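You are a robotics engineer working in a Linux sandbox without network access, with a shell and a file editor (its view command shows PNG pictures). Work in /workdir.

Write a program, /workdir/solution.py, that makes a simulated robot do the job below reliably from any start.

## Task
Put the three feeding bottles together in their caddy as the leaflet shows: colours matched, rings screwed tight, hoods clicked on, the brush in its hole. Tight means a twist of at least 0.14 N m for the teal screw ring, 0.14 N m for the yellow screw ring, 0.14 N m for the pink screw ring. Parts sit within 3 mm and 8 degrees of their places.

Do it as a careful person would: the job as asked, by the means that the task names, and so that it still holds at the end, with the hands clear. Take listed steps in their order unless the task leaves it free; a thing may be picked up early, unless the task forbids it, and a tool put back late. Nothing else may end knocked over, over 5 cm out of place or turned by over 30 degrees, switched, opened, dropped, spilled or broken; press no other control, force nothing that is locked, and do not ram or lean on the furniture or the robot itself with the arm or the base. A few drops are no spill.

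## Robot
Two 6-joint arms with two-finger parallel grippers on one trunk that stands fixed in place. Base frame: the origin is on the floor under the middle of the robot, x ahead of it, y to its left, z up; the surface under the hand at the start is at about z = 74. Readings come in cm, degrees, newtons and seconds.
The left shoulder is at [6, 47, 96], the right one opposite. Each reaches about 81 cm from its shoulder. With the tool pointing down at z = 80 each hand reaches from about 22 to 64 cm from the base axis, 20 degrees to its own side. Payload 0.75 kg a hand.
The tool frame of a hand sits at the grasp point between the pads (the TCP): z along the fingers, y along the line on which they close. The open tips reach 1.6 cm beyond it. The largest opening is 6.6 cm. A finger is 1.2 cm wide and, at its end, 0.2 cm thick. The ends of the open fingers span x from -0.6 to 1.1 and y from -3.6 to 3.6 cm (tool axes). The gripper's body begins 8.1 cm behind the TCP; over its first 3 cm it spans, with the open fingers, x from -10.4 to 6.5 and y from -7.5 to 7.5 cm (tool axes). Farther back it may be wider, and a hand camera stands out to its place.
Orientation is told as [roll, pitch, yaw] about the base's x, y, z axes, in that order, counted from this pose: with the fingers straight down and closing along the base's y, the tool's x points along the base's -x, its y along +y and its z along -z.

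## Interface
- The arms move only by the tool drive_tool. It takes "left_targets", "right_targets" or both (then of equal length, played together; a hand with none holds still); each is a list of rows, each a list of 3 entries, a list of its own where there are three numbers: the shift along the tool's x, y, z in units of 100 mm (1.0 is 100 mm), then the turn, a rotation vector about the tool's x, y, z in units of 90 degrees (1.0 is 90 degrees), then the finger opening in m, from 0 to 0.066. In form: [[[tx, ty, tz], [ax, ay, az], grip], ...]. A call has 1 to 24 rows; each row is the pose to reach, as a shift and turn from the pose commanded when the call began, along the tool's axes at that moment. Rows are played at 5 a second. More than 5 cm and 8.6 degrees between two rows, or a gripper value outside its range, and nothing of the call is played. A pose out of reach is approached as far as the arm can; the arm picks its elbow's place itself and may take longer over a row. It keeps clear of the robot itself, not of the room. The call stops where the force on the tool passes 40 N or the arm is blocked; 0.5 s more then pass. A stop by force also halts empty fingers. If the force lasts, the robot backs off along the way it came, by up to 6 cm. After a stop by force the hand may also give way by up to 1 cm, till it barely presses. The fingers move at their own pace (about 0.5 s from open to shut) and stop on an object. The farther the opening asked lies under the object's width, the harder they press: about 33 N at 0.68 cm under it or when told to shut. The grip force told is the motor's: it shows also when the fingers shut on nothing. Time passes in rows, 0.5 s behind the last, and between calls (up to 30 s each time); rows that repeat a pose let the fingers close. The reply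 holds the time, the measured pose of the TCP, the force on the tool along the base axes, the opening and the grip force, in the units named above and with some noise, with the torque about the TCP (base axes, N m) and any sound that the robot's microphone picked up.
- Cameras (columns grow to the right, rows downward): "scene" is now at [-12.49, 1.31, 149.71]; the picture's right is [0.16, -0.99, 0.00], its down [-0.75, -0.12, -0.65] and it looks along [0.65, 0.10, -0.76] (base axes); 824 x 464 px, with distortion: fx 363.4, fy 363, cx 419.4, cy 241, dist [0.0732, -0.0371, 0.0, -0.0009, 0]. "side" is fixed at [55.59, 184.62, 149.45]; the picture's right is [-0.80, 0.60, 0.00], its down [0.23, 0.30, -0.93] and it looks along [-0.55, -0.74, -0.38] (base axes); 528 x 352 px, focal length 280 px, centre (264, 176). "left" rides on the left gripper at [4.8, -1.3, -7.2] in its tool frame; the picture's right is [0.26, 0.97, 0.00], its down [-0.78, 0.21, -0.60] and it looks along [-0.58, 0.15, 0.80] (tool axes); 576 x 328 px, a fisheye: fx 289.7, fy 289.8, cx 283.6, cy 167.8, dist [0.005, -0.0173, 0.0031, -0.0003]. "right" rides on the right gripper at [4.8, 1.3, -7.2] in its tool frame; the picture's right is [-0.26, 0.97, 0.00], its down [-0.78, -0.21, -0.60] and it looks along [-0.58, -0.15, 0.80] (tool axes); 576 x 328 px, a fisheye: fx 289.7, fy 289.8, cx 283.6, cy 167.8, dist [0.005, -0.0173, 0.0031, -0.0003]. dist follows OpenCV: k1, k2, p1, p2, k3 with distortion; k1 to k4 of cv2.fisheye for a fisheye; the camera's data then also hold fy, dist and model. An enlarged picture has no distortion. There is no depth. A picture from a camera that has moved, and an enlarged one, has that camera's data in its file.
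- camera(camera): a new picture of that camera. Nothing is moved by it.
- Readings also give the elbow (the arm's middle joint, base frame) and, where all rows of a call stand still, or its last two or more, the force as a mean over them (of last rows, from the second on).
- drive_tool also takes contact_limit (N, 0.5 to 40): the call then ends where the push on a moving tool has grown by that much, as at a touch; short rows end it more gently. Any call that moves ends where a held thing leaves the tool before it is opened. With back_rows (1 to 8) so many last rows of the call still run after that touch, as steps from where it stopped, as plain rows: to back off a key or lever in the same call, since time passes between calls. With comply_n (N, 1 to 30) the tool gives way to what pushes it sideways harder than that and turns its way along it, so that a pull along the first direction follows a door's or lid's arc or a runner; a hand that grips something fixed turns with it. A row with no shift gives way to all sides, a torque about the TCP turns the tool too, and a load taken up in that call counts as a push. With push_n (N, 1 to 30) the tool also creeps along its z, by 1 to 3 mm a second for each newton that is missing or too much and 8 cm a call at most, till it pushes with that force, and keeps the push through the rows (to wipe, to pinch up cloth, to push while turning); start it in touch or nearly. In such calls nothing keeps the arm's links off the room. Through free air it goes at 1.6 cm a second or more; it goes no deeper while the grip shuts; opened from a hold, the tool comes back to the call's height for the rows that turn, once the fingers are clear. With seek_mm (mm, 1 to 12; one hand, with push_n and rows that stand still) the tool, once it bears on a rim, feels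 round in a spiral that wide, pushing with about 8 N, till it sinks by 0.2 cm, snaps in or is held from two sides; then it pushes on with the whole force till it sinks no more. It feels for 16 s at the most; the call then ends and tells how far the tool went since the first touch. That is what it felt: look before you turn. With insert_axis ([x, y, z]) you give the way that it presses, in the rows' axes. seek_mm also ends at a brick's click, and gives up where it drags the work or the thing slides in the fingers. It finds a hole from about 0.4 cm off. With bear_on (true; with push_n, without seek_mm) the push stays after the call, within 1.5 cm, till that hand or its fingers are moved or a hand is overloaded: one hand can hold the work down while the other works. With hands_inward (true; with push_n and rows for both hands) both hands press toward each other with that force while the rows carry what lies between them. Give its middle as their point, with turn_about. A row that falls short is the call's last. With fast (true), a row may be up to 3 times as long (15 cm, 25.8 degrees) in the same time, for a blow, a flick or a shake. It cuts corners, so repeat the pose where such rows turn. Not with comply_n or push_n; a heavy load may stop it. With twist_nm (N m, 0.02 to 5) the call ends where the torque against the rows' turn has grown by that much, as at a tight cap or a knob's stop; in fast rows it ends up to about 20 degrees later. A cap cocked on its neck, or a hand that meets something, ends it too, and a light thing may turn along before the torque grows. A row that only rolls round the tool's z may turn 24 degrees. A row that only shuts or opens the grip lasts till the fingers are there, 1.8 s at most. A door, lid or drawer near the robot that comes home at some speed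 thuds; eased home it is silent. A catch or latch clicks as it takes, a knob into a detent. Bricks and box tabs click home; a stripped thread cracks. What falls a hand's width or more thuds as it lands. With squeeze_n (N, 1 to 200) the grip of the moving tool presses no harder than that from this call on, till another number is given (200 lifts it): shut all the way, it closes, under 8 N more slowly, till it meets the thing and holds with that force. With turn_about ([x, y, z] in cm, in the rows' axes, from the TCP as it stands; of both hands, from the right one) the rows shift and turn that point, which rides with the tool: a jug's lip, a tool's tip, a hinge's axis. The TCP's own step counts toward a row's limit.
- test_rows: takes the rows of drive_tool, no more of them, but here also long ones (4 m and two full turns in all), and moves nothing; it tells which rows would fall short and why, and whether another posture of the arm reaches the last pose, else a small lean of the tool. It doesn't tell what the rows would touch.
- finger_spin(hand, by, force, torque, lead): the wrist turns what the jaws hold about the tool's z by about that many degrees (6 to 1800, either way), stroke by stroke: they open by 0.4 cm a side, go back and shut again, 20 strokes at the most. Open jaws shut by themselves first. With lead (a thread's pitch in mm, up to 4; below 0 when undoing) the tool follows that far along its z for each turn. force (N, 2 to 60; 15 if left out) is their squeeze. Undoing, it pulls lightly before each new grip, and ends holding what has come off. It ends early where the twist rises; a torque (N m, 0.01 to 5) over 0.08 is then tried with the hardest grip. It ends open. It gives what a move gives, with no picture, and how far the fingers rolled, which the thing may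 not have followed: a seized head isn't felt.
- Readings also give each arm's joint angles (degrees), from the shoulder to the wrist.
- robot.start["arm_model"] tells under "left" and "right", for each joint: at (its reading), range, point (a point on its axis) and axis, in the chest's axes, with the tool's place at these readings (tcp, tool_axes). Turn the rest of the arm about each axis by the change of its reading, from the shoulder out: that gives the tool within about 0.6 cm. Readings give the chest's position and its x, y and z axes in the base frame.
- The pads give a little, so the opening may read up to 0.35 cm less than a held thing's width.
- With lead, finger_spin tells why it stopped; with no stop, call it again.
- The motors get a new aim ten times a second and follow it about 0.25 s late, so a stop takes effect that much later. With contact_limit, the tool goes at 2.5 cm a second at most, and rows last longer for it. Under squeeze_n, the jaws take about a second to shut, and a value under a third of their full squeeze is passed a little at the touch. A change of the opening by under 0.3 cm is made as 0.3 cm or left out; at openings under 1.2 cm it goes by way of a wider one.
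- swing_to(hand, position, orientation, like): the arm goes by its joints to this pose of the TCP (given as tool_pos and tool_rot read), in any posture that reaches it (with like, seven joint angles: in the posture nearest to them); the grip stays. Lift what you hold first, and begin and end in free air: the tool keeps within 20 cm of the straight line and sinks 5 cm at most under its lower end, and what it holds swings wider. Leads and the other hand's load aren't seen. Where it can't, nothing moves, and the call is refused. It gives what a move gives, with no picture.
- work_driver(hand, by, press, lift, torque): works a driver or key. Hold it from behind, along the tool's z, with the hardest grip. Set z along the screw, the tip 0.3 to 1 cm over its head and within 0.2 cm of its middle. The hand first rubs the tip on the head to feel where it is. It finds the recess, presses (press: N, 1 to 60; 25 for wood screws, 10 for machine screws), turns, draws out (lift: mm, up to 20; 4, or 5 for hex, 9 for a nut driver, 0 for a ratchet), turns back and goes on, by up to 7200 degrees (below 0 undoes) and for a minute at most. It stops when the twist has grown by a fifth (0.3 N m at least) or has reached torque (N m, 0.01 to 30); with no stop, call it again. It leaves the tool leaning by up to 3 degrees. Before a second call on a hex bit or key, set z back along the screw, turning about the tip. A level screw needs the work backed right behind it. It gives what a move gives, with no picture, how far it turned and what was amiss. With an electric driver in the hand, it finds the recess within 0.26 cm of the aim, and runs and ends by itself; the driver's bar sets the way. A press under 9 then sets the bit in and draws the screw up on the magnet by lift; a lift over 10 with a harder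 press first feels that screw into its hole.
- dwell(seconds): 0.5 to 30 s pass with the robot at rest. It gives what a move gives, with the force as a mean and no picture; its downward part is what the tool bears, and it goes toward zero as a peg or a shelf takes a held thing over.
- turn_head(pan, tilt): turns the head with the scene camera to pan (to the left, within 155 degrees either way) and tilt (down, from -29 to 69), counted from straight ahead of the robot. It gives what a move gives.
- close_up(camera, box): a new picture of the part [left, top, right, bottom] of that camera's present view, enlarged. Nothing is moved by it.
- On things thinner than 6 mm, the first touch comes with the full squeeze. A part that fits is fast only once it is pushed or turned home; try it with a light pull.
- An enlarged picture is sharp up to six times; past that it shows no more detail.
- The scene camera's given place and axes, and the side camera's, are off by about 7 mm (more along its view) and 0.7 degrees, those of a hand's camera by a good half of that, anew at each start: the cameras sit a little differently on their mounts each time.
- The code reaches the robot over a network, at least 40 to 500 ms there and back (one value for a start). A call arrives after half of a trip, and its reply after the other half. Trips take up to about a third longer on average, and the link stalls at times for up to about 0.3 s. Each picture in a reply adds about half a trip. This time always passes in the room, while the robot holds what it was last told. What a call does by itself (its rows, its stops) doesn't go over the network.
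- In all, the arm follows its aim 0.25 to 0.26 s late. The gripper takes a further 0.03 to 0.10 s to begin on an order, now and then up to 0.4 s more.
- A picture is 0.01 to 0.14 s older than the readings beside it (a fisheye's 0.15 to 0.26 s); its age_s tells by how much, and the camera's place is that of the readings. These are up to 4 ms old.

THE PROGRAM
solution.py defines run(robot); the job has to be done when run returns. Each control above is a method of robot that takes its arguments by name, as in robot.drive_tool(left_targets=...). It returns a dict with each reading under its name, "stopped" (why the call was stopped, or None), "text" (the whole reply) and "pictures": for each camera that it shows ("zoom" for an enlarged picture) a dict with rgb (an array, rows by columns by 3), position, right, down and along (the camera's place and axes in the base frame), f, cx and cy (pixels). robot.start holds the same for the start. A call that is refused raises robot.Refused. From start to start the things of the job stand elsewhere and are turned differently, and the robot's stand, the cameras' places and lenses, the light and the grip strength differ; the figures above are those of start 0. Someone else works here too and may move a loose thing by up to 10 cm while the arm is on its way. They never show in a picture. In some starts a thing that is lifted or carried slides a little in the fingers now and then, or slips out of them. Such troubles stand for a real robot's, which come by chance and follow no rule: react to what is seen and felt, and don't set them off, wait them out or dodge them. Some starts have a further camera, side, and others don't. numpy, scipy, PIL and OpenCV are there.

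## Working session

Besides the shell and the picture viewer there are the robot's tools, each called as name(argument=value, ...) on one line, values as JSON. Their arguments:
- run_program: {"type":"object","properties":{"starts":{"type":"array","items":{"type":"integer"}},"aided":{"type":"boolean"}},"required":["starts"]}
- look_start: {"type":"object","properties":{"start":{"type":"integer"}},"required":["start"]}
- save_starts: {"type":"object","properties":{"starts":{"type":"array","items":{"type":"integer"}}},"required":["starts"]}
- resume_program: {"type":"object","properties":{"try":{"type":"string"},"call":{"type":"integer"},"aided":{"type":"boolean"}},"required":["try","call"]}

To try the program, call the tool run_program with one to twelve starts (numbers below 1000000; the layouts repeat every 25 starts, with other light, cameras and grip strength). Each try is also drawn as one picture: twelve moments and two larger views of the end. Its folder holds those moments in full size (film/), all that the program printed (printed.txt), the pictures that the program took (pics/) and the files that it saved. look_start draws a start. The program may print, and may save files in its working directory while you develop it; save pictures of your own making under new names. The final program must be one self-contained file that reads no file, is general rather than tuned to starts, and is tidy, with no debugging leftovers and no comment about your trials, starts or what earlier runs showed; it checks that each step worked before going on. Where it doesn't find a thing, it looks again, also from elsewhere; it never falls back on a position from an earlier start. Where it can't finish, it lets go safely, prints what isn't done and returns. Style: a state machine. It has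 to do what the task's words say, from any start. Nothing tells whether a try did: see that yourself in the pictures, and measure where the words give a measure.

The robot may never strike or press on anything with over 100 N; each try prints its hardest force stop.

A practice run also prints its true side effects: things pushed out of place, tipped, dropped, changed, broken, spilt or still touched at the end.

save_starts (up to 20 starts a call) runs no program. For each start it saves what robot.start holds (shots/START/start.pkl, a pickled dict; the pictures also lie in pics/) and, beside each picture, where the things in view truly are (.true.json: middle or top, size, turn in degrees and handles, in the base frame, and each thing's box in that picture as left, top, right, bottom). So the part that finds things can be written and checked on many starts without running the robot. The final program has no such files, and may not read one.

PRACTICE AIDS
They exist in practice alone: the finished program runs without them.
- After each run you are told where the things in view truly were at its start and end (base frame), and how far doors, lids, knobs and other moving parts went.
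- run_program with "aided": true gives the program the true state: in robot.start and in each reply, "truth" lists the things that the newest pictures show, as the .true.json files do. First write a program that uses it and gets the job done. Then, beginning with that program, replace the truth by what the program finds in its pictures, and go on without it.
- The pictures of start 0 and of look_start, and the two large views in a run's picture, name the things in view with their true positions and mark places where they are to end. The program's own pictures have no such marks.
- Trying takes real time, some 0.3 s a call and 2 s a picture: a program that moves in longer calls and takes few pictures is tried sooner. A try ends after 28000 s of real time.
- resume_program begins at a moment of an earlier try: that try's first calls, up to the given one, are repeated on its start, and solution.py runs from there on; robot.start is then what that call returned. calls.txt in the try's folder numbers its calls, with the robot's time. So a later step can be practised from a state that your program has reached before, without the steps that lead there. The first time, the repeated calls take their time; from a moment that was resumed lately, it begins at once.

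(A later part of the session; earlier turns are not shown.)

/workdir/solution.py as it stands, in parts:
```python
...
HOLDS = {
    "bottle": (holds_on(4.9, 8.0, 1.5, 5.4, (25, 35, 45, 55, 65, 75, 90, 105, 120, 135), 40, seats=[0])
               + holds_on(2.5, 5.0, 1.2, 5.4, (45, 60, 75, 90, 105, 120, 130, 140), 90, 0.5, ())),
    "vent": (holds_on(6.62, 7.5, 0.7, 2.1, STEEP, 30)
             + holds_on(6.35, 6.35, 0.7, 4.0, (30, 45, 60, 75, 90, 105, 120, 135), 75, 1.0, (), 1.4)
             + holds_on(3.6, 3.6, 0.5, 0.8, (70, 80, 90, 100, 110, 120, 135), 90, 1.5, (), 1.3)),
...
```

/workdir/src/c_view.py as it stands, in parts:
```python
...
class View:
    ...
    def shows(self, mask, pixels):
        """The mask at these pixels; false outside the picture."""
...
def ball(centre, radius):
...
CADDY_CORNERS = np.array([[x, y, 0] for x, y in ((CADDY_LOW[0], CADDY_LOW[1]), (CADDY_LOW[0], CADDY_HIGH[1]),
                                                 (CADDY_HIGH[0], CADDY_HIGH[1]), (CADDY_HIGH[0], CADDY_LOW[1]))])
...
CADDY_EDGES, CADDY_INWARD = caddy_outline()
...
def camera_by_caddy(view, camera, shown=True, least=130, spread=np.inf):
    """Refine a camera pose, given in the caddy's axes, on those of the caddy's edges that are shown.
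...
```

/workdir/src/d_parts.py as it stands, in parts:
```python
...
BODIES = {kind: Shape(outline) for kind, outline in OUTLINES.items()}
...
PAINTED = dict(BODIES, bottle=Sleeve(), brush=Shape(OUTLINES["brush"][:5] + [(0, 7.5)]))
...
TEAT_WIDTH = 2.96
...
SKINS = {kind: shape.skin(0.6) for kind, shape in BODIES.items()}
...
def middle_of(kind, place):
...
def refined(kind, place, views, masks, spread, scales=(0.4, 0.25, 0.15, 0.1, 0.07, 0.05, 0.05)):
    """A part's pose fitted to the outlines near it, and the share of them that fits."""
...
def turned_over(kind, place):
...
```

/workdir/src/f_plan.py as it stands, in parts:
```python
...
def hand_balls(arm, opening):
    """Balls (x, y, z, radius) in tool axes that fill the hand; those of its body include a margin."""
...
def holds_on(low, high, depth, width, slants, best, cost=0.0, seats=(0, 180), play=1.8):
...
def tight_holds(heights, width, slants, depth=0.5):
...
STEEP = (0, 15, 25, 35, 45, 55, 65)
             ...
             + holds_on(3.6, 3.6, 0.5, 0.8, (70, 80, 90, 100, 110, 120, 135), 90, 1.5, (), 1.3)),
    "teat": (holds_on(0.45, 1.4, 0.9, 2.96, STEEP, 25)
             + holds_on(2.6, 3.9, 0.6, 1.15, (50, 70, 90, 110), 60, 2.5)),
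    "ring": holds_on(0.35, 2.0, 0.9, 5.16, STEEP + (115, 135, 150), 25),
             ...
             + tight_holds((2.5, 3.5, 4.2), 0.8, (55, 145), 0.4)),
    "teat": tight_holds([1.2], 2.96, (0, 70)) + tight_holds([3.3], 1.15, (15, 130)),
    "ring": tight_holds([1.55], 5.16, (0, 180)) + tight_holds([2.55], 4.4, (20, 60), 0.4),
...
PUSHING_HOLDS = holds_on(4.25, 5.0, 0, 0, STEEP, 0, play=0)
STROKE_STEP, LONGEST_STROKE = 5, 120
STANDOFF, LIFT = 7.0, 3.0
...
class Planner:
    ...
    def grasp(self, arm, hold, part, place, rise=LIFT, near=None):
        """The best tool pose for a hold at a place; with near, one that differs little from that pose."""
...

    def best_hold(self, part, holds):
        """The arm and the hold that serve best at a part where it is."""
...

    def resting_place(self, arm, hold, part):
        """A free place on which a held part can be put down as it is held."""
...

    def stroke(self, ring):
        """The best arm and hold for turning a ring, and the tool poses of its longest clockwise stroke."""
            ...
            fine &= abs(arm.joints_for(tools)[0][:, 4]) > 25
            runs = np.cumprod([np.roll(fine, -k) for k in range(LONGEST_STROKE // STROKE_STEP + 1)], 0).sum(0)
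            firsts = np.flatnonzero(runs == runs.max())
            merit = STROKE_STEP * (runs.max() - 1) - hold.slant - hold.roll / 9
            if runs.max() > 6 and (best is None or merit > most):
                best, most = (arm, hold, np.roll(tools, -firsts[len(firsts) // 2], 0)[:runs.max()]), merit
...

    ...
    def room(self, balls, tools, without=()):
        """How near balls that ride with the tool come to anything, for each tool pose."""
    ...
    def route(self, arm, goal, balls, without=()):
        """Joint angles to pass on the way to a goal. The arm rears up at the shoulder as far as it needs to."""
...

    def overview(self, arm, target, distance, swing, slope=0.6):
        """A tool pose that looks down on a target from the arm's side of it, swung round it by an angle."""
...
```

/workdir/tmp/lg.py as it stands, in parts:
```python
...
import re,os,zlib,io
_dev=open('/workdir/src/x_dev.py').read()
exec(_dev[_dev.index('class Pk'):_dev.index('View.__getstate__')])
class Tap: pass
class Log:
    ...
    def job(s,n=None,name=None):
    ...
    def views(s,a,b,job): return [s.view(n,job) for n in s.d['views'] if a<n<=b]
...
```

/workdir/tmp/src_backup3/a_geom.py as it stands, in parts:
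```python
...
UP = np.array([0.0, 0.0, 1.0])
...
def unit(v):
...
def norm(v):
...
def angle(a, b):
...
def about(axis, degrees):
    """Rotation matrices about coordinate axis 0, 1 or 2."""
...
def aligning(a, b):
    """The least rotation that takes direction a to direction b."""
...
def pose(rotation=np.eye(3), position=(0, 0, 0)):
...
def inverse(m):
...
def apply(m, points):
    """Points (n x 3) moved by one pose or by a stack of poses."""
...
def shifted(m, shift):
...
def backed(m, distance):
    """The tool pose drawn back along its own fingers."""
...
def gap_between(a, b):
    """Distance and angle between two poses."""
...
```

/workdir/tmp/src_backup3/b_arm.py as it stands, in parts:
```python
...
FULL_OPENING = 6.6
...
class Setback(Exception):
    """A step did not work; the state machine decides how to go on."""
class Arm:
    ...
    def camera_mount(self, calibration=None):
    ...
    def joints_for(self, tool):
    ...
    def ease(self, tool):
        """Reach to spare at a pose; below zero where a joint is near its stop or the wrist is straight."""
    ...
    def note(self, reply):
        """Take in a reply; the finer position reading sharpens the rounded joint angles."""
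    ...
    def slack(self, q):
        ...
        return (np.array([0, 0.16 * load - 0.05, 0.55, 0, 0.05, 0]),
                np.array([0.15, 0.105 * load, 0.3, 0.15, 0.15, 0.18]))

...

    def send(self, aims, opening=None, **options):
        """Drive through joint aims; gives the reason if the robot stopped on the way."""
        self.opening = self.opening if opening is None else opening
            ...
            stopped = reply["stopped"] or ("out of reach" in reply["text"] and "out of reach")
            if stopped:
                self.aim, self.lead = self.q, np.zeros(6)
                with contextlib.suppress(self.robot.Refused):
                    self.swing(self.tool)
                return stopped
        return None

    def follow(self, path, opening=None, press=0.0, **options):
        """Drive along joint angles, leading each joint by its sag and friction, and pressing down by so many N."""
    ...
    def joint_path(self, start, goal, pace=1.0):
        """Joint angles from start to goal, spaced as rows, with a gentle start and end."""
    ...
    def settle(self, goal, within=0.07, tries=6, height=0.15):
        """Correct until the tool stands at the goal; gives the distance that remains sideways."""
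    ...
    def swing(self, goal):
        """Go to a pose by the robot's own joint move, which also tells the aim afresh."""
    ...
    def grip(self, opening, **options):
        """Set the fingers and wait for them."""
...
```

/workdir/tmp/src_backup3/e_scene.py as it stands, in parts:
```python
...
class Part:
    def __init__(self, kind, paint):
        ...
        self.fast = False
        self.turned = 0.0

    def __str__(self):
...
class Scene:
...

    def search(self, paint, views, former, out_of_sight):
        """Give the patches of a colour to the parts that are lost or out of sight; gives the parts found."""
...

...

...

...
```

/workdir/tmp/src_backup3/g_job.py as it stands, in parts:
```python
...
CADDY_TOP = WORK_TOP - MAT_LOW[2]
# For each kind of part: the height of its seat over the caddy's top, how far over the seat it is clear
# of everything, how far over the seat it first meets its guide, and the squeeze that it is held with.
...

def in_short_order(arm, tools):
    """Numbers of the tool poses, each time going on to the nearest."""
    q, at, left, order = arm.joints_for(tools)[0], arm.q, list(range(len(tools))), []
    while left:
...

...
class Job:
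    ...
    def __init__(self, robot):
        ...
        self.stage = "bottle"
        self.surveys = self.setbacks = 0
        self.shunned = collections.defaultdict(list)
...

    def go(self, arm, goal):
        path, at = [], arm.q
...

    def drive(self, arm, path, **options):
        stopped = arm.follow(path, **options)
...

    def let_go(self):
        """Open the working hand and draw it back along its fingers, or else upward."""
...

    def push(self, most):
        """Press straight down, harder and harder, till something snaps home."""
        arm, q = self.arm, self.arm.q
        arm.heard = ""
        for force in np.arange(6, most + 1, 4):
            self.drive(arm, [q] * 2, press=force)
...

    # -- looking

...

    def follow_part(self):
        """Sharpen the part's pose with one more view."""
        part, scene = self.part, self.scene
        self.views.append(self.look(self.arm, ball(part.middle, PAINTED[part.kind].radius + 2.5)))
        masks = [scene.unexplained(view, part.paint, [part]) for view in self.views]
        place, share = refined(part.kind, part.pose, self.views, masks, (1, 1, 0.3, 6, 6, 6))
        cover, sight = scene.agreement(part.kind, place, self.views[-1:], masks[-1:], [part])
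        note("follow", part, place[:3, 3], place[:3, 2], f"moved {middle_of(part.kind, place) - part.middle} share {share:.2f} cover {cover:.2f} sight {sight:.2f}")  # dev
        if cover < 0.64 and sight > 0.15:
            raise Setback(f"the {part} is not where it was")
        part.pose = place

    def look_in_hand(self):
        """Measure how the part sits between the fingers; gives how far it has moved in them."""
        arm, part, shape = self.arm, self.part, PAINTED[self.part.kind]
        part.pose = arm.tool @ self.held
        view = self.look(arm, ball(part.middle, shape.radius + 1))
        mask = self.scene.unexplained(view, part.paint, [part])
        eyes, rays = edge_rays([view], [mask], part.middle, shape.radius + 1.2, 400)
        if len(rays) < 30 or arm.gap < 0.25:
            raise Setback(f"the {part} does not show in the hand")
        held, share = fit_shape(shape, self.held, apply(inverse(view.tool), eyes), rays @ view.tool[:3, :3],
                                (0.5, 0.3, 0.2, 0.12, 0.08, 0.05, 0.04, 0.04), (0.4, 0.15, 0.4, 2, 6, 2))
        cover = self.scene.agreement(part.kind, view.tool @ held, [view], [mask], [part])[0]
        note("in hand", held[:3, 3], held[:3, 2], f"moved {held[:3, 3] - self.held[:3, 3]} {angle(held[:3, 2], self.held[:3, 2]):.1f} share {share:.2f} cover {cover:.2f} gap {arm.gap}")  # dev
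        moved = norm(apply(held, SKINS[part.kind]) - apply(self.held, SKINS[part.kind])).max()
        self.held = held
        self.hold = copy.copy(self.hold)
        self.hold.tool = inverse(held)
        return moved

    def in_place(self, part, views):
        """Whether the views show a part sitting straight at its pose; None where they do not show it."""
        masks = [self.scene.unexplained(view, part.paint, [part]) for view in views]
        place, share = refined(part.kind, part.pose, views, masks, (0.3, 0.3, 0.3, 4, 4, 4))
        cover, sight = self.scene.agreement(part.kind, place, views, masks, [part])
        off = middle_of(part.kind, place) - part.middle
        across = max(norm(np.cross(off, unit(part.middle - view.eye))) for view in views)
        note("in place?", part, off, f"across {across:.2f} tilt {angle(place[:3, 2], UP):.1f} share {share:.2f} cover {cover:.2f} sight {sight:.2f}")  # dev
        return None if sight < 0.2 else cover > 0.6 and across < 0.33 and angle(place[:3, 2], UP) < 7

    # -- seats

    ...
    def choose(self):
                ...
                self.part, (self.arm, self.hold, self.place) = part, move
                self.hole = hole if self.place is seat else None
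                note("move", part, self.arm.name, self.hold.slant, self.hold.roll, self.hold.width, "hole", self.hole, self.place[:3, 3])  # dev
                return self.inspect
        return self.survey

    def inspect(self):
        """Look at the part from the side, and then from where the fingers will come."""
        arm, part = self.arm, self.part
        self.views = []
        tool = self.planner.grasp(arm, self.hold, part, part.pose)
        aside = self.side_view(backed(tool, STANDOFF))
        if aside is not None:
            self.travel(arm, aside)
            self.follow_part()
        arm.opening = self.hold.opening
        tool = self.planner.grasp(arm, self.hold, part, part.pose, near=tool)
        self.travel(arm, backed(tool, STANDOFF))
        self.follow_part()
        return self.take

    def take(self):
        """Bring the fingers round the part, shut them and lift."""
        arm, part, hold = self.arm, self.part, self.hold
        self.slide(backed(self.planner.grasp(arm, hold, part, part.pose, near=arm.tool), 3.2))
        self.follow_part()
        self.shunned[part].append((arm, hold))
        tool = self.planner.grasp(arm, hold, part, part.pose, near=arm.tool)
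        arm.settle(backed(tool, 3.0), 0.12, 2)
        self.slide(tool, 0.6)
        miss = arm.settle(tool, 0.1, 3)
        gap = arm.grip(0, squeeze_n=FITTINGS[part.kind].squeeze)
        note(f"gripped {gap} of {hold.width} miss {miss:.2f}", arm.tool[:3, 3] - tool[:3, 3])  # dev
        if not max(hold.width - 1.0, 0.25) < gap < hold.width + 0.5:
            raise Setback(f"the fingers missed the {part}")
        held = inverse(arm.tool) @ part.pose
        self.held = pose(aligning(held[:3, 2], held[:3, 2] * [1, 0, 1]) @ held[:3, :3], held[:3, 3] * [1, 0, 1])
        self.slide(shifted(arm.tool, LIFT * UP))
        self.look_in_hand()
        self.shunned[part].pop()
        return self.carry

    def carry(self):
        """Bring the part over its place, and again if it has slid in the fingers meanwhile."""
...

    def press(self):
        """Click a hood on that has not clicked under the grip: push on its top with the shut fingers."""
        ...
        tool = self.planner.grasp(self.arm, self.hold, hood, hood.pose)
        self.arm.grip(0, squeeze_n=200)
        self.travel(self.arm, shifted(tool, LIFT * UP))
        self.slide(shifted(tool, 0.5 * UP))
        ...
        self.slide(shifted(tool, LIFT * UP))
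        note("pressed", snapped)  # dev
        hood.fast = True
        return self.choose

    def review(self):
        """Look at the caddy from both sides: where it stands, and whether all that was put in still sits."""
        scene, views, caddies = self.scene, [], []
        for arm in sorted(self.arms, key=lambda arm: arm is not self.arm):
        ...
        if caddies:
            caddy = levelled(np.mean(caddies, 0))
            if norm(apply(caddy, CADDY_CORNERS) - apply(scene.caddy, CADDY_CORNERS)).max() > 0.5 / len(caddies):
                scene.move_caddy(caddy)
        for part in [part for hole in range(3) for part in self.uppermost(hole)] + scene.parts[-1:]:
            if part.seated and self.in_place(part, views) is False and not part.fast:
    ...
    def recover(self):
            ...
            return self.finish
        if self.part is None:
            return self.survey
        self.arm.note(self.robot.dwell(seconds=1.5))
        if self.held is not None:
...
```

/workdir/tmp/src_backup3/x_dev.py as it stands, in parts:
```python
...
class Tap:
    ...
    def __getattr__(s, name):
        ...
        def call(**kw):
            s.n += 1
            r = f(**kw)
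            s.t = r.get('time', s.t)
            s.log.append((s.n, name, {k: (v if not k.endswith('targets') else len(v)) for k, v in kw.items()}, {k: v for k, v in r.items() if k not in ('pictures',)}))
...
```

```bash
cd /workdir && python3 - <<'E'
def sub(f,a,b,c=1):
    s=open(f).read(); assert s.count(a)>=1,(f,a); open(f,'w').write(s.replace(a,b) if c==0 else s.replace(a,b,c))
def swap(f,first,nxt,new):
    s=open(f).read(); i=s.index(first); j=s.index(nxt,i+1); open(f,'w').write(s[:i]+new+s[j:])
sub('src/e_scene.py','best[1] > 0.6:','best[1] > 0.7:')

f='src/b_arm.py'
sub(f,'''np.array([0.15, 0.105 * load, 0.3, 0.15, 0.15, 0.18]))''','''np.array([0.15, 0.105 * load, 0.38, 0.15, 0.15, 0.18]))''')

f='src/f_plan.py'
sub(f,'''    "teat": (holds_on(0.45, 1.4, 0.9, 2.96, STEEP, 25)
             + holds_on(2.6, 3.9, 0.6, 1.15, (50, 70, 90, 110), 60, 2.5)),''','''    "teat": (holds_on(0.7, 1.4, 0.9, TEAT_WIDTH, STEEP, 25)
             + holds_on(2.6, 3.9, 0.7, 1.15, STEEP[1:] + (75, 90, 110), 35, 2.5)),''')
sub(f,'tight_holds([1.2], 2.96,','tight_holds([1.2], TEAT_WIDTH,')
sub(f,'''STROKE_STEP, LONGEST_STROKE = 5, 120''','''STROKE_STEP, STROKE_ROWS = 7.5, 16''')
sub(f,'''range(LONGEST_STROKE // STROKE_STEP + 1)]''','''range(STROKE_ROWS + 1)]''')
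sub(f,'''if runs.max() > 6 and''','''if runs.max() > 4 and''')
sub(f,'''    def best_hold(self''','''    def widest(self, arm, tool, part, least):
        """The widest opening with which the fingers have as much room round a part as with the least."""
        tools, openings = np.stack([backed(tool, d) for d in (0, 1.5, 3.5)]), np.linspace(FULL_OPENING, least, 5)
        rooms = []
        for opening in openings:
            balls = hand_balls(arm, opening)
            ground = self.scene.height(apply(tool, balls[:, :3])) - balls[:, 3]
            rooms.append([min(self.room(balls, tools, [part, "table", "mat"]).min(), 0.8), min(ground.min(), 0.3)])
        return openings[np.argmax(np.all(np.array(rooms) > np.array(rooms[-1]) - 0.05, 1))]

    def best_hold(self''')
sub(f,'''    def overview(self''','''    def lookouts(self, arm, tool, balls, target, without=()):
        """Tool poses much like one, with room round them, that have a target somewhere in their picture."""
        sights = unit([[x, y, 1] for x in (-0.45, 0, 0.45) for y in (-0.7, -0.35, 0, 0.35, 0.7)])
        targets = apply(arm.mount, np.vstack([distance * sights for distance in (19, 26)]))
        tools = np.vstack([pose(axes, target - targets @ axes.T)
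                           for axes in tool[:3, :3] @ about(1, np.array([-30, -15, 0, 15, 30]))])
        tools = tools[(arm.ease(tools) > 0.3) & (tools[:, 2, 2] < -0.2)]
        return tools[self.room(balls, tools, without) > 1.2] if len(tools) else tools

    def overview(self''')

f='src/g_job.py'
swap(f,'# For each kind of part','\n\ndef in_short_order','''# For each kind of part: the height of its seat over the caddy's top; how far over the seat it is clear of
# everything, first meets its guide, is aimed at last and may be left; the squeeze that it is held with.
Fitting = collections.namedtuple("Fitting", "height rise entry aim play squeeze")
FITTINGS = {"bottle": Fitting(-2.3, 4.5, 2.3, -0.2, 0.7, 25), "vent": Fitting(2.3, 7.5, 0.9, 0.0, 0.6, 14),
            "teat": Fitting(8.8, 3.3, 1.1, 0.0, 0.6, 8), "ring": Fitting(7.95, 6.0, 1.2, -0.3, 0.4, 20),
            "hood": Fitting(9.45, 5.0, 0.8, -0.3, 0.35, 200), "brush": Fitting(-2.3, 4.5, 2.3, -0.2, 0.7, 200)}
# Offsets (along the camera's view, across it) at which a part that does not go in is tried again.
PECKS = [(0, 0), (0, 0), (0.16, 0), (-0.16, 0), (0, 0.16), (0, -0.16), (0.32, 0), (-0.32, 0)]
THREAD_PITCH, THREAD_TURNS = 0.3, 2
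TIGHT, TWIST_MARGIN = 0.14, 0.03  # N m
MOST_SETBACKS, MOST_SURVEYS = 30, 8
''')
swap(f,'    def go(self','    def drive(','''    def bulk(self, arm):
        """Balls that fill a hand and what it holds, and the parts that these stand for."""
        balls = hand_balls(arm, max(arm.gap, arm.opening))
        if arm is not self.arm or self.held is None:
            return balls, []
        load = apply(self.held, SKINS[self.part.kind][::3])
        return np.vstack([balls, np.c_[load, np.full(len(load), 0.3)]]), [self.part]

    def go(self, arm, goal):
        path, at = [], arm.q
        for corner in self.planner.route(arm, goal, *self.bulk(arm)):
            path += list(arm.joint_path(at, corner))
            at = corner
        self.drive(arm, path)

''')
sub(f,'''        if stopped:
            raise Setback(f"the {arm.name} arm''','''        if stopped:
            if "left the tool" in stopped:
                self.drop()
            raise Setback(f"the {arm.name} arm''')
swap(f,'    def let_go(self','    def push(','''    def drop(self):
        """The hand no longer holds the part; it was last known where the hand now is."""
        if self.held is not None:
            self.part.pose, self.held, self.setting_aside = self.arm.tool @ self.held, None, False

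    def let_go(self):
        """Open the working hand and draw it back along its fingers, or else upward."""
        arm = self.arm
        self.drop()
        arm.grip(self.planner.widest(arm, arm.tool, self.part, min(max(self.hold.opening, arm.gap + 1), FULL_OPENING)),
                 squeeze_n=200)
        goals = [backed(arm.tool, STANDOFF), shifted(backed(arm.tool, 3), 4 * UP), shifted(arm.tool, 4 * UP)]
        for goal in goals:
            if arm.ease(goal) > -0.3:
                return self.slide(goal)

    def line_up(self, goal, way):
        """Come to a pose from a way off, and again if the hand lands beside it; gives the offset aimed at."""
        arm, offset = self.arm, np.zeros(3)
        for _ in range(3):
            start = shifted(goal, offset + way)
            self.drive(arm, [*arm.line(start), *arm.line(shifted(goal, offset), 0.4, start)])
            miss = np.cross(unit(way), np.cross((goal - arm.tool)[:3, 3], unit(way)))
            note("line up", miss, (goal - arm.tool)[:3, 3] @ unit(way), gap_between(goal, arm.tool)[1])  # dev
            if norm(miss) < 0.08:
                break
            offset += 0.8 * miss
        return offset

    def peck(self, tool, fitting):
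        """Lower the held part on to its guide and, if it enters, home; false where it is held up."""
        arm, height = self.arm, fitting.entry + 0.4
        aimed = shifted(tool, self.line_up(shifted(tool, height * UP), 1.8 * UP))
        for goal, play in [(fitting.entry - 0.8, 0.4)] * (fitting.entry > 1) + [(fitting.aim, fitting.play)]:
            self.drive(arm, arm.line(shifted(aimed, goal * UP), 0.3, shifted(aimed, height * UP)))
            height, lag = goal, arm.tool[2, 3] - tool[2, 3] - max(goal, 0)
            note(f"peck {goal:.1f} miss 0 lag {lag:.2f}", arm.tool[:3, 3] - tool[:3, 3], arm.reply[arm.name + "_contact_force"])  # dev
            if lag > play:
                return False
        return True

''')
sub(f,'''        arm, q = self.arm, self.arm.q
        arm.heard = ""
        for force''','''        arm, q = self.arm, self.arm.q
        for force''')
swap(f,'    def stroke(self','    # -- looking','''    def stroke(self, tools, force, **options):
        """Grip the ring, turn it while pressing its bottle into the caddy, and go back.

        Gives how far it went and whether the twist stopped it."""
        arm, path = self.arm, self.arm.joints_for(tools)[0]
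        arm.settle(tools[0], 0.1, 3)
        if abs(arm.grip(0, squeeze_n=200) - self.hold.width) > 0.5:
            raise Setback(f"the fingers missed the {self.part}")
        self.drive(arm, [path[0]] * 4, press=np.linspace(force / 4, force, 4))
        before = arm.reply[arm.name + "_torque"][2]
        stopped = arm.follow(path[1:], press=force, resume=False, **options)
        steps = int(np.argmin(norm(path - arm.q)))
        note("stroke", force, "turned", self.part.turned, "T", arm.reply[arm.name + "_torque"][2], "from", before, "steps", steps, stopped, "F", arm.reply[arm.name + "_contact_force"], "off", arm.tool[:3, 3] - tools[steps][:3, 3], arm.heard)  # dev
        if stopped:
            arm.grip(self.hold.opening)
            arm.swing(arm.tool)
        else:
            self.drive(arm, [path[-1]] * 3, press=np.linspace(0.7 * force, 1, 3))
            arm.grip(self.hold.opening)
        if stopped and "twist" not in stopped and "torque" not in stopped:
            raise Setback(f"the {arm.name} arm was stopped: {stopped}")
        self.drive(arm, path[steps::-1])
        return steps * STROKE_STEP, bool(stopped)

''')
swap(f,'    def follow_part(self','    # -- seats','''    def follow_part(self):
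        """Sharpen the part's pose with one more view; a ring or a hood may turn out to lie the other way up."""
        part, scene = self.part, self.scene
        self.views.append(self.look(self.arm, ball(part.middle, PAINTED[part.kind].radius + 2.5)))
        masks = [scene.unexplained(view, part.paint, [part]) for view in self.views]
        place, share = refined(part.kind, part.pose, self.views, masks, (1, 1, 0.3, 6, 6, 6))
        if part.kind in ("ring", "hood") and len(self.views) == 1:
            other, rival = refined(part.kind, turned_over(part.kind, part.pose), self.views, masks, (1, 1, 0.3, 6, 6, 6))
            note("other way up", f"{rival:.2f} against {share:.2f}")  # dev
            place = other if rival > share + 0.15 else place
        cover, sight = scene.agreement(part.kind, place, self.views[-1:], masks[-1:], [part])
        note("follow", part, place[:3, 3], place[:3, 2], f"moved {middle_of(part.kind, place) - part.middle} share {share:.2f} cover {cover:.2f} sight {sight:.2f}")  # dev
        if cover < 0.64 and sight > 0.15:
            raise Setback(f"the {part} is not where it was")
        part.pose = place

    def look_in_hand(self):
        """Measure how the part sits between the fingers; gives how far it has moved in them."""
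        arm, part = self.arm, self.part
        part.pose = arm.tool @ self.held
        view = self.look(arm, ball(part.middle, PAINTED[part.kind].radius + 1))
        place, share = self.scene.in_hand(part, view)
        held = inverse(view.tool) @ place
        note("in hand", held[:3, 3], held[:3, 2], f"moved {held[:3, 3] - self.held[:3, 3]} {angle(held[:3, 2], self.held[:3, 2]):.1f} share {share:.2f} gap {arm.gap}")  # dev
        if share < 0.2 or arm.gap < 0.25:
            self.drop()
            raise Setback(f"the {part} is not in the hand")
        if share < 0.4:
            raise Setback(f"the {part} sits askew in the hand")
        line = np.outer([0, 2], BODIES[part.kind].centre)
        moved = norm(apply(held, line) - apply(self.held, line)).max()
        self.held, self.hold = held, copy.copy(self.hold)
        self.hold.tool = inverse(held)
        return moved

    def caddy_view(self, tool, target, shunned):
        """A tool pose much like one that shows much of the caddy round a target, and the edges that it shows."""
        arm, part, scene = self.arm, self.part, self.scene
        edges = apply(scene.caddy, CADDY_EDGES)
        near = norm(edges - target) < 13
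        balls, without = self.bulk(arm)
        tools = self.planner.lookouts(arm, tool, balls, target, without)
        cost = norm(arm.joints_for(tools)[0] - arm.joints_for(tool)[0]) / 150
        for other in shunned:
            cost += norm(tools[:, :3, 3] - other[:3, 3]) < 6

        def shown(at, points):
            if self.held is not None:
                part.pose = at @ self.held
            return scene.in_sight(arm, at, arm.gap, points)

        order = np.argsort(cost)[:40]
        if not len(order):
            raise Setback(f"the {arm.name} hand finds no place to look from")
        best = tools[min(order, key=lambda k: cost[k] - shown(tools[k], edges[near][::3]).mean())]
        return best, near & shown(best, edges)

    def check_caddy(self, tool, target):
        """See where the caddy stands now, with the working arm in nearly the posture that it will work in."""
        arm, scene, tried = self.arm, self.scene, []
        for _ in range(2):
            lookout, shown = self.caddy_view(tool, target, tried)
            tried.append(lookout)
            self.travel(arm, lookout)
            view = self.look(arm, np.vstack([apply(scene.caddy, CADDY_EDGES[shown]), ball(target, 1)]), 14)
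            fit = camera_by_caddy(view, inverse(scene.caddy) @ view.camera, shown, max(0.4 * shown.sum(), 35),
                                  np.array([2, 2, 0.1, 0.2, 0.2, 2]))
            note("caddy?", shown.sum(), fit and (view.camera @ inverse(fit[0]) @ inverse(scene.caddy) @ pose(position=target))[:3, 3] - target)  # dev
            if fit:
                return scene.move_caddy(levelled(view.camera @ inverse(fit[0])))
        self.stage = None
        raise Setback("the caddy is not where it was")

    def in_place(self, part, views):
        """Whether the views show a part sitting straight at its pose; None where they do not show it."""
        masks = [self.scene.unexplained(view, part.paint, [part]) for view in views]
        place, share = self.scene.tracked(part, part.pose, views, (0.3, 0.3, 0.3, 4, 4, 4))
        cover, sight = self.scene.agreement(part.kind, place, views, masks, [part])
        off = middle_of(part.kind, place) - part.middle
        across = max(norm(np.cross(off, unit(part.middle - view.eye))) for view in views)
        note("in place?", part, off, f"across {across:.2f} tilt {angle(place[:3, 2], UP):.1f} share {share:.2f} cover {cover:.2f} sight {sight:.2f}")  # dev
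        return None if sight < 0.2 else cover > 0.5 and share > 0.3 and across < 0.35 and angle(place[:3, 2], UP) < 6

''')
swap(f,'''                return self.inspect
''','    def press(self','''                return self.inspect
        if due and self.part not in due:
            self.part = due[0]
            return self.search
        return self.survey

    def inspect(self):
        """Look at the part from the side, and then from where the fingers will come."""
        arm, part, planned = self.arm, self.part, self.part.pose
        self.views = []
        tool = self.planner.grasp(arm, self.hold, part, part.pose)
        aside = self.side_view(backed(tool, STANDOFF))
        if aside is not None:
            self.travel(arm, aside)
            self.follow_part()
            if angle(part.pose[:3, 2], planned[:3, 2]) > 45:
                return self.choose
        tool = self.planner.grasp(arm, self.hold, part, part.pose, near=tool)
        arm.opening = self.planner.widest(arm, tool, part, self.hold.opening)
        self.travel(arm, backed(tool, STANDOFF))
        self.follow_part()
        return self.take

    def take(self):
        """Bring the fingers round the part, shut them and lift. A soft teat is only pinched a little."""
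        arm, part, hold = self.arm, self.part, self.hold
        self.slide(backed(self.planner.grasp(arm, hold, part, part.pose, near=arm.tool), 3.2))
        self.follow_part()
        self.shunned[part].append((arm, hold))
        tool = self.planner.grasp(arm, hold, part, part.pose, near=arm.tool)
        arm.settle(backed(tool, 3.0), 0.12, 2)
        self.slide(tool, 0.6)
        miss = arm.settle(tool, 0.12, 2)
        gap = arm.grip(hold.width - 0.24 if part.kind == "teat" else 0, squeeze_n=FITTINGS[part.kind].squeeze)
        note(f"gripped {gap} of {hold.width} miss {miss:.2f}", arm.tool[:3, 3] - tool[:3, 3])  # dev
        if not 0.25 < gap < 2 * BODIES[part.kind].width + 0.5:
            raise Setback(f"the fingers missed the {part}")
        held = inverse(arm.tool) @ part.pose
        self.held = pose(aligning(held[:3, 2], held[:3, 2] * [1, 0, 1]) @ held[:3, :3], held[:3, 3] * [1, 0, 1])
        self.slide(shifted(arm.tool, LIFT * UP))
        self.look_in_hand()
        self.shunned[part].pop()
        return self.carry

    def carry(self):
        """Bring the part over its place, and again if it has slid in the fingers meanwhile."""
        arm, part, rise, near = self.arm, self.part, LIFT, None
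        if self.hole is not None:
            rise = FITTINGS[part.kind].rise
            near = shifted(self.planner.grasp(arm, self.hold, part, self.place, rise), rise * UP)
            self.check_caddy(near, np.r_[self.place[:2, 3], CADDY_TOP])
            self.place = self.seat(part.kind, self.hole)
        for _ in range(3):
            near = shifted(self.planner.grasp(arm, self.hold, part, self.place, rise, near), rise * UP)
            self.travel(arm, near)
            if self.look_in_hand() < 0.5:
                break
        return self.set_down if self.hole is None else self.insert

    def set_down(self):
        """Put the part down in the open and let go."""
        self.slide(shifted(self.planner.grasp(self.arm, self.hold, self.part, self.place, 0, self.arm.tool), -0.1 * UP), 0.5)
        self.let_go()
        self.views = []
        self.follow_part()
        return self.choose

    def insert(self):
        """Lower the part into its seat; where it does not enter, lift it, look again and try a little aside."""
        arm, part, fitting = self.arm, self.part, FITTINGS[self.part.kind]
        arm.heard = ""
        for along, across in PECKS:
            tool = self.planner.grasp(arm, self.hold, part, self.place, 0, near=arm.tool)
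            ahead = unit((self.place[:3, 3] - (tool @ arm.camera_mount())[:3, 3]) * [1, 1, 0])
            self.slide(shifted(tool, max(arm.tool[2, 3] - tool[2, 3] - 0.5, 0) * UP))
            if self.peck(shifted(tool, along * ahead + across * np.cross(UP, ahead)), fitting):
                part.fast = part.kind == "hood" and self.push(26)
                return self.release
            self.slide(shifted(tool, (fitting.entry + 3) * UP), 0.7)
            self.look_in_hand()
        raise Setback(f"the {part} does not go into its place")

    def release(self):
        """Let go, and check that the part sits where it should."""
        part = self.part
        self.let_go()
        part.pose, self.views = self.place, []
        for aside in (False, True):
            if aside:
                tool = self.side_view(self.arm.tool)
                if tool is None:
                    break
                self.travel(self.arm, tool)
            self.views.append(self.look(self.arm, ball(part.middle, PAINTED[part.kind].radius + 2.5)))
            if self.in_place(part, self.views) or part.fast:
                part.seated, part.hole, part.turned, part.pushes = True, self.hole, 0, 0
                return self.choose
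        raise Setback(f"the {part} does not sit in its place")

    def screw(self):
        """Turn the ring, stroke by stroke, till it has run down and its twist stops the hand twice over."""
        ring, whole = self.part, 360 * THREAD_TURNS

        def seated():
            return shifted(self.seat("ring", ring.hole), -THREAD_PITCH * min(ring.turned, whole) / 360 * UP)

        ring.pose = seated()
        arm, self.hold, tools = self.planner.stroke(ring)
        self.arm, arm.opening, tools = arm, self.hold.opening, inverse(ring.pose) @ tools
        note("screw", arm.name, self.hold.slant, self.hold.roll, len(tools))  # dev
        self.check_caddy(backed(ring.pose @ tools[0], STANDOFF), np.r_[ring.pose[:2, 3], CADDY_TOP])
        self.travel(arm, backed(ring.pose @ tools[0], STANDOFF))
        self.slide(ring.pose @ tools[0])
        stops = 0
        while stops < 2 and ring.turned < whole + 720:
            if ring.turned + STROKE_STEP * len(tools) < whole - 120:
                turned, stopped = self.stroke(ring.pose @ tools, 11)
            else:
                turned, stopped = self.stroke(ring.pose @ tools, 21 if ring.turned < whole + 240 else 26,
                                              twist_nm=TIGHT + TWIST_MARGIN)
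            ring.turned += turned
            ring.pose = seated()
            stops = stops + 1 if stopped else 0
        self.let_go()
        sits = self.in_place(ring, [self.look(arm, ball(ring.middle, 5))])
        note("screwed", stops, sits)  # dev
        ring.fast = True
        return self.choose

''')
sub(f,'''        self.arm.grip(0, squeeze_n=200)
        self.travel''','''        self.arm.heard = ""
        self.arm.grip(0, squeeze_n=200)
        self.travel''')
sub(f,'''        note("pressed", snapped)  # dev
        hood.fast = True
        return self.choose
''','''        note("pressed", snapped)  # dev
        hood.fast, hood.pushes = snapped, hood.pushes + 1
        if not snapped and hood.pushes > 1:
            hood.seated = False
            raise Setback(f"the {hood} does not click on")
        return self.choose
''')
sub(f,'''            caddy = levelled(np.mean(caddies, 0))
            if norm(apply(caddy, CADDY_CORNERS) - apply(scene.caddy, CADDY_CORNERS)).max() > 0.5 / len(caddies):
                scene.move_caddy(caddy)
''','''            scene.move_caddy(levelled(np.mean(caddies, 0)))
''')
swap(f,'''        self.arm.note(self.robot.dwell(seconds=1.5))''','    def search(','''        self.arm.note(self.robot.dwell(seconds=1.0))
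        if self.held is not None and not self.setting_aside:
            return self.set_aside
        self.let_go()
        return self.search

    def set_aside(self):
        """Put the held part down in the open, to take it afresh."""
        arm, part = self.arm, self.part
        self.setting_aside, part.pose = True, arm.tool @ self.held
        if self.hole is not None and norm((part.pose - self.place)[:2, 3]) < 3:
            self.slide(shifted(arm.tool, max(self.place[2, 3] + FITTINGS[part.kind].rise - part.pose[2, 3], 0) * UP))
        self.place, self.hole = self.planner.resting_place(arm, self.hold, part), None
        if self.place is None:
            raise Setback(f"there is no place to put the {part} down")
        self.travel(arm, shifted(self.planner.grasp(arm, self.hold, part, self.place), LIFT * UP))
        return self.set_down

''')
sub('src/e_scene.py','''        self.turned = 0.0
''','''        self.turned = self.pushes = 0
''')
f='src/b_arm.py'
sub(f,'''    def send(self, aims, opening=None, **options):
        """Drive through joint aims; gives the reason if the robot stopped on the way."""''','''    def send(self, aims, opening=None, resume=True, **options):
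        """Drive through joint aims; gives the reason if the robot stopped on the way."""''')
sub(f,'''                with contextlib.suppress(self.robot.Refused):
                    self.swing(self.tool)
''','''                if resume:
                    with contextlib.suppress(self.robot.Refused):
                        self.swing(self.tool)
''')
E
grep -n "def grip" -A5 src/b_arm.py; grep -n "can_rest" src/*.py
```

```text
204:    def grip(self, opening, **options):
205-        """Set the fingers and wait for them."""
206-        self.send([self.aim] * 4, opening, **options)
207-        return self.gap
```

```bash
cd /workdir && python3 - <<'E'
def sub(f,a,b,c=1):
    s=open(f).read(); assert s.count(a)>=1,(f,a); open(f,'w').write(s.replace(a,b) if c==0 else s.replace(a,b,c))
f='src/b_arm.py'
sub(f,'opening=None, resume=True, **options','opening=None, **options')
sub(f,'''                if resume:
                    with contextlib.suppress(self.robot.Refused):
                        self.swing(self.tool)
''','''                with contextlib.suppress(self.robot.Refused):
                    self.swing(self.tool)
''')
f='src/g_job.py'
sub(f,'press=force, resume=False, **options)','press=force, **options)')
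sub(f,'''        if stopped:
            arm.grip(self.hold.opening)
            arm.swing(arm.tool)
        else:
            self.drive(arm, [path[-1]] * 3, press=np.linspace(0.7 * force, 1, 3))
            arm.grip(self.hold.opening)
        if stopped and "twist" not in stopped and "torque" not in stopped:
            raise Setback(f"the {arm.name} arm was stopped: {stopped}")
''','''        if not stopped:
            self.drive(arm, [path[-1]] * 3, press=np.linspace(0.7 * force, 1, 3))
        elif "twist" not in stopped and "torque" not in stopped:
            raise Setback(f"the {arm.name} arm was stopped: {stopped}")
        arm.grip(self.hold.opening)
''')
sub(f,'''            ring.turned += turned
            ring.pose = seated()
            stops = stops + 1 if stopped else 0
''','''            ring.turned += max(turned, 15)
            ring.pose = seated()
            stops = stops + 1 if stopped and ring.turned > whole - 40 else 0
''')
sub(f,'''            self.slide(shifted(tool, max(arm.tool[2, 3] - tool[2, 3] - 0.5, 0) * UP))
''','')
sub(f,'hold.width - 0.24 if','hold.width - TEAT_PINCH if')
sub(f,'THREAD_PITCH, THREAD_TURNS =','TEAT_PINCH = 0.24\nTHREAD_PITCH, THREAD_TURNS =')
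sub(f,'''        if due and self.part not in due:
            self.part = due[0]
            return self.search
        return self.survey
''','''        self.idle += 1
        if due and self.idle == 1:
            self.part = due[0]
            return self.search
        return self.survey if self.idle < 4 else self.finish
''')
sub(f,'''                self.hole = hole if self.place is seat else None
''','''                self.hole, self.idle = hole if self.place is seat else None, 0
''')
sub(f,'self.surveys = self.setbacks = 0','self.surveys = self.setbacks = self.idle = 0')
sub(f,'''        if self.part is None:
            return self.survey
        self.arm.note''','''        if self.arm is None:
            return self.survey
        self.arm.note''')
sub('src/x_dev.py','''            s.n += 1
''','''            s.n += 1
            if s.t > CAP: raise KeyboardInterrupt('time cap')
''')
sub('src/x_dev.py','class Tap:','CAP = globals().get("CAP", 2500)\nclass Tap:')
open('src/x_teat.py','w').write('''

_choose = Job.choose
def _variant(self):
    global TEAT_PINCH
    k = sum(p.seated for p in self.scene.parts if p.kind == "teat")
    k = (k + int(abs(self.scene.frame[1, 3]) * 100)) % 3
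    TEAT_PINCH = [0.24, 0.3, 0.14][k]
    for h in HOLDS["teat"]:
        h.__dict__.setdefault("cost0", h.cost)
        h.cost = h.cost0 + (k == 1) * (4 if h.width > 2 else -2.5)
    return _choose(self)
Job.choose = _variant
''')
E
python3 build.py x_teat.py && python3 -m pyflakes solution.py 2>&1 | head; cd tmp; cat > t32.py <<'E'
from lg import *
import time
def note(*a): print(*a)
L=Log(18,1)
for s in L.d['snaps']:
    if s[2] not in('carry','screw'): continue
    j=L.job(s[0],s[2]);p=j.part;t0=time.time()
    if s[2]=='carry':
        if j.hole is None: continue
        rise=FITTINGS[p.kind].rise
        near=shifted(j.planner.grasp(j.arm,j.hold,p,j.place,rise),rise*UP);tg=np.r_[j.place[:2,3],78]
    else:
        p.pose=j.seat('ring',p.hole);j.arm,j.hold,tools=j.planner.stroke(p);near=backed(tools[0],7);tg=np.r_[p.pose[:2,3],78];print(len(tools))
    b,sh=j.caddy_view(near,tg,[])
    print(s[0],s[2],p,j.hold.slant,b[:3,3]-near[:3,3],'%.0f'%gap_between(b,near)[1],sh.sum(),'%.1fs'%(time.time()-t0),j.planner.widest(j.arm,shifted(near,-rise*UP),p,j.hold.opening))
E
export OMP_NUM_THREADS=1 OPENBLAS_NUM_THREADS=1; python3 t32.py
```

```text
python3.13: No module named pyflakes
188 carry teal bottle 35 [-3.05 13.12  4.18] 15 126 0.1s 6.6
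222 carry yellow bottle 25 [0.43 1.6  3.33] 0 54 0.1s 6.6
256 carry pink bottle 55 [-12.41  11.06   0.23] 15 122 0.0s 6.6
295 carry purple vent 35 [-2.92 12.99 -5.48] 15 129 0.1s 6.6
325 carry purple vent 45 [-6.58 -4.01 -9.32] 15 146 0.1s 6.6
359 carry purple vent 45 [-12.16  -2.57  -4.78] 15 127 0.0s 6.6
418 carry tan teat 45 [-10.62   4.24   0.12] 15 140 0.1s 6.6
465 carry tan teat 35 [-6.87 -3.65 -5.59] 0 154 0.1s 6.6
498 carry tan teat 25 [-5.16  2.89  2.08] 15 115 0.1s 6.6
602 carry teal ring 25 [-14.74   5.75  -7.76] 30 134 0.1s 6.6
16
616 screw teal ring 20 [-11.5   -9.36 -10.88] 15 130 0.1s 6.6
730 carry yellow ring 35 [-7.52  4.23 -0.79] 15 138 0.1s 6.6
11
745 screw yellow ring 30 [-7.54 -0.7  -2.39] 0 187 0.2s 6.6
900 carry pink ring 35 [-6.84 -4.66 -0.59] 15 114 0.1s 6.6
10
930 screw pink ring 40 [ -2.62  -3.75 -10.84] 15 159 0.1s 6.6
1098 carry teal hood 25 [-0.77 11.76 -2.31] 15 109 0.1s 6.6
1141 carry yellow hood 55 [-13.34   2.13  -3.62] 15 134 0.1s 6.6
1192 carry pink hood 35 [ 0.79 -8.64 -8.57] 15 92 0.1s 6.6
1252 carry orange brush 35 [-0.28 -8.9  -0.19] 15 90 0.1s 5.699999999999999
```

```bash
cd /workdir && python3 - <<'E'
f='src/g_job.py';s=open(f).read()
a='''        cost = norm(arm.joints_for(tools)[0] - arm.joints_for(tool)[0]) / 150
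'''
assert a in s
s=s.replace(a,'''        cost = norm(arm.joints_for(tools)[0] - arm.joints_for(tool)[0]) / 150
        cost += np.maximum(tool[2, 3] - tools[:, 2, 3], 0) / 40
''');open(f,'w').write(s)
E
python3 build.py x_teat.py && python3 -c "import solution"
```

```text
(no output)
```

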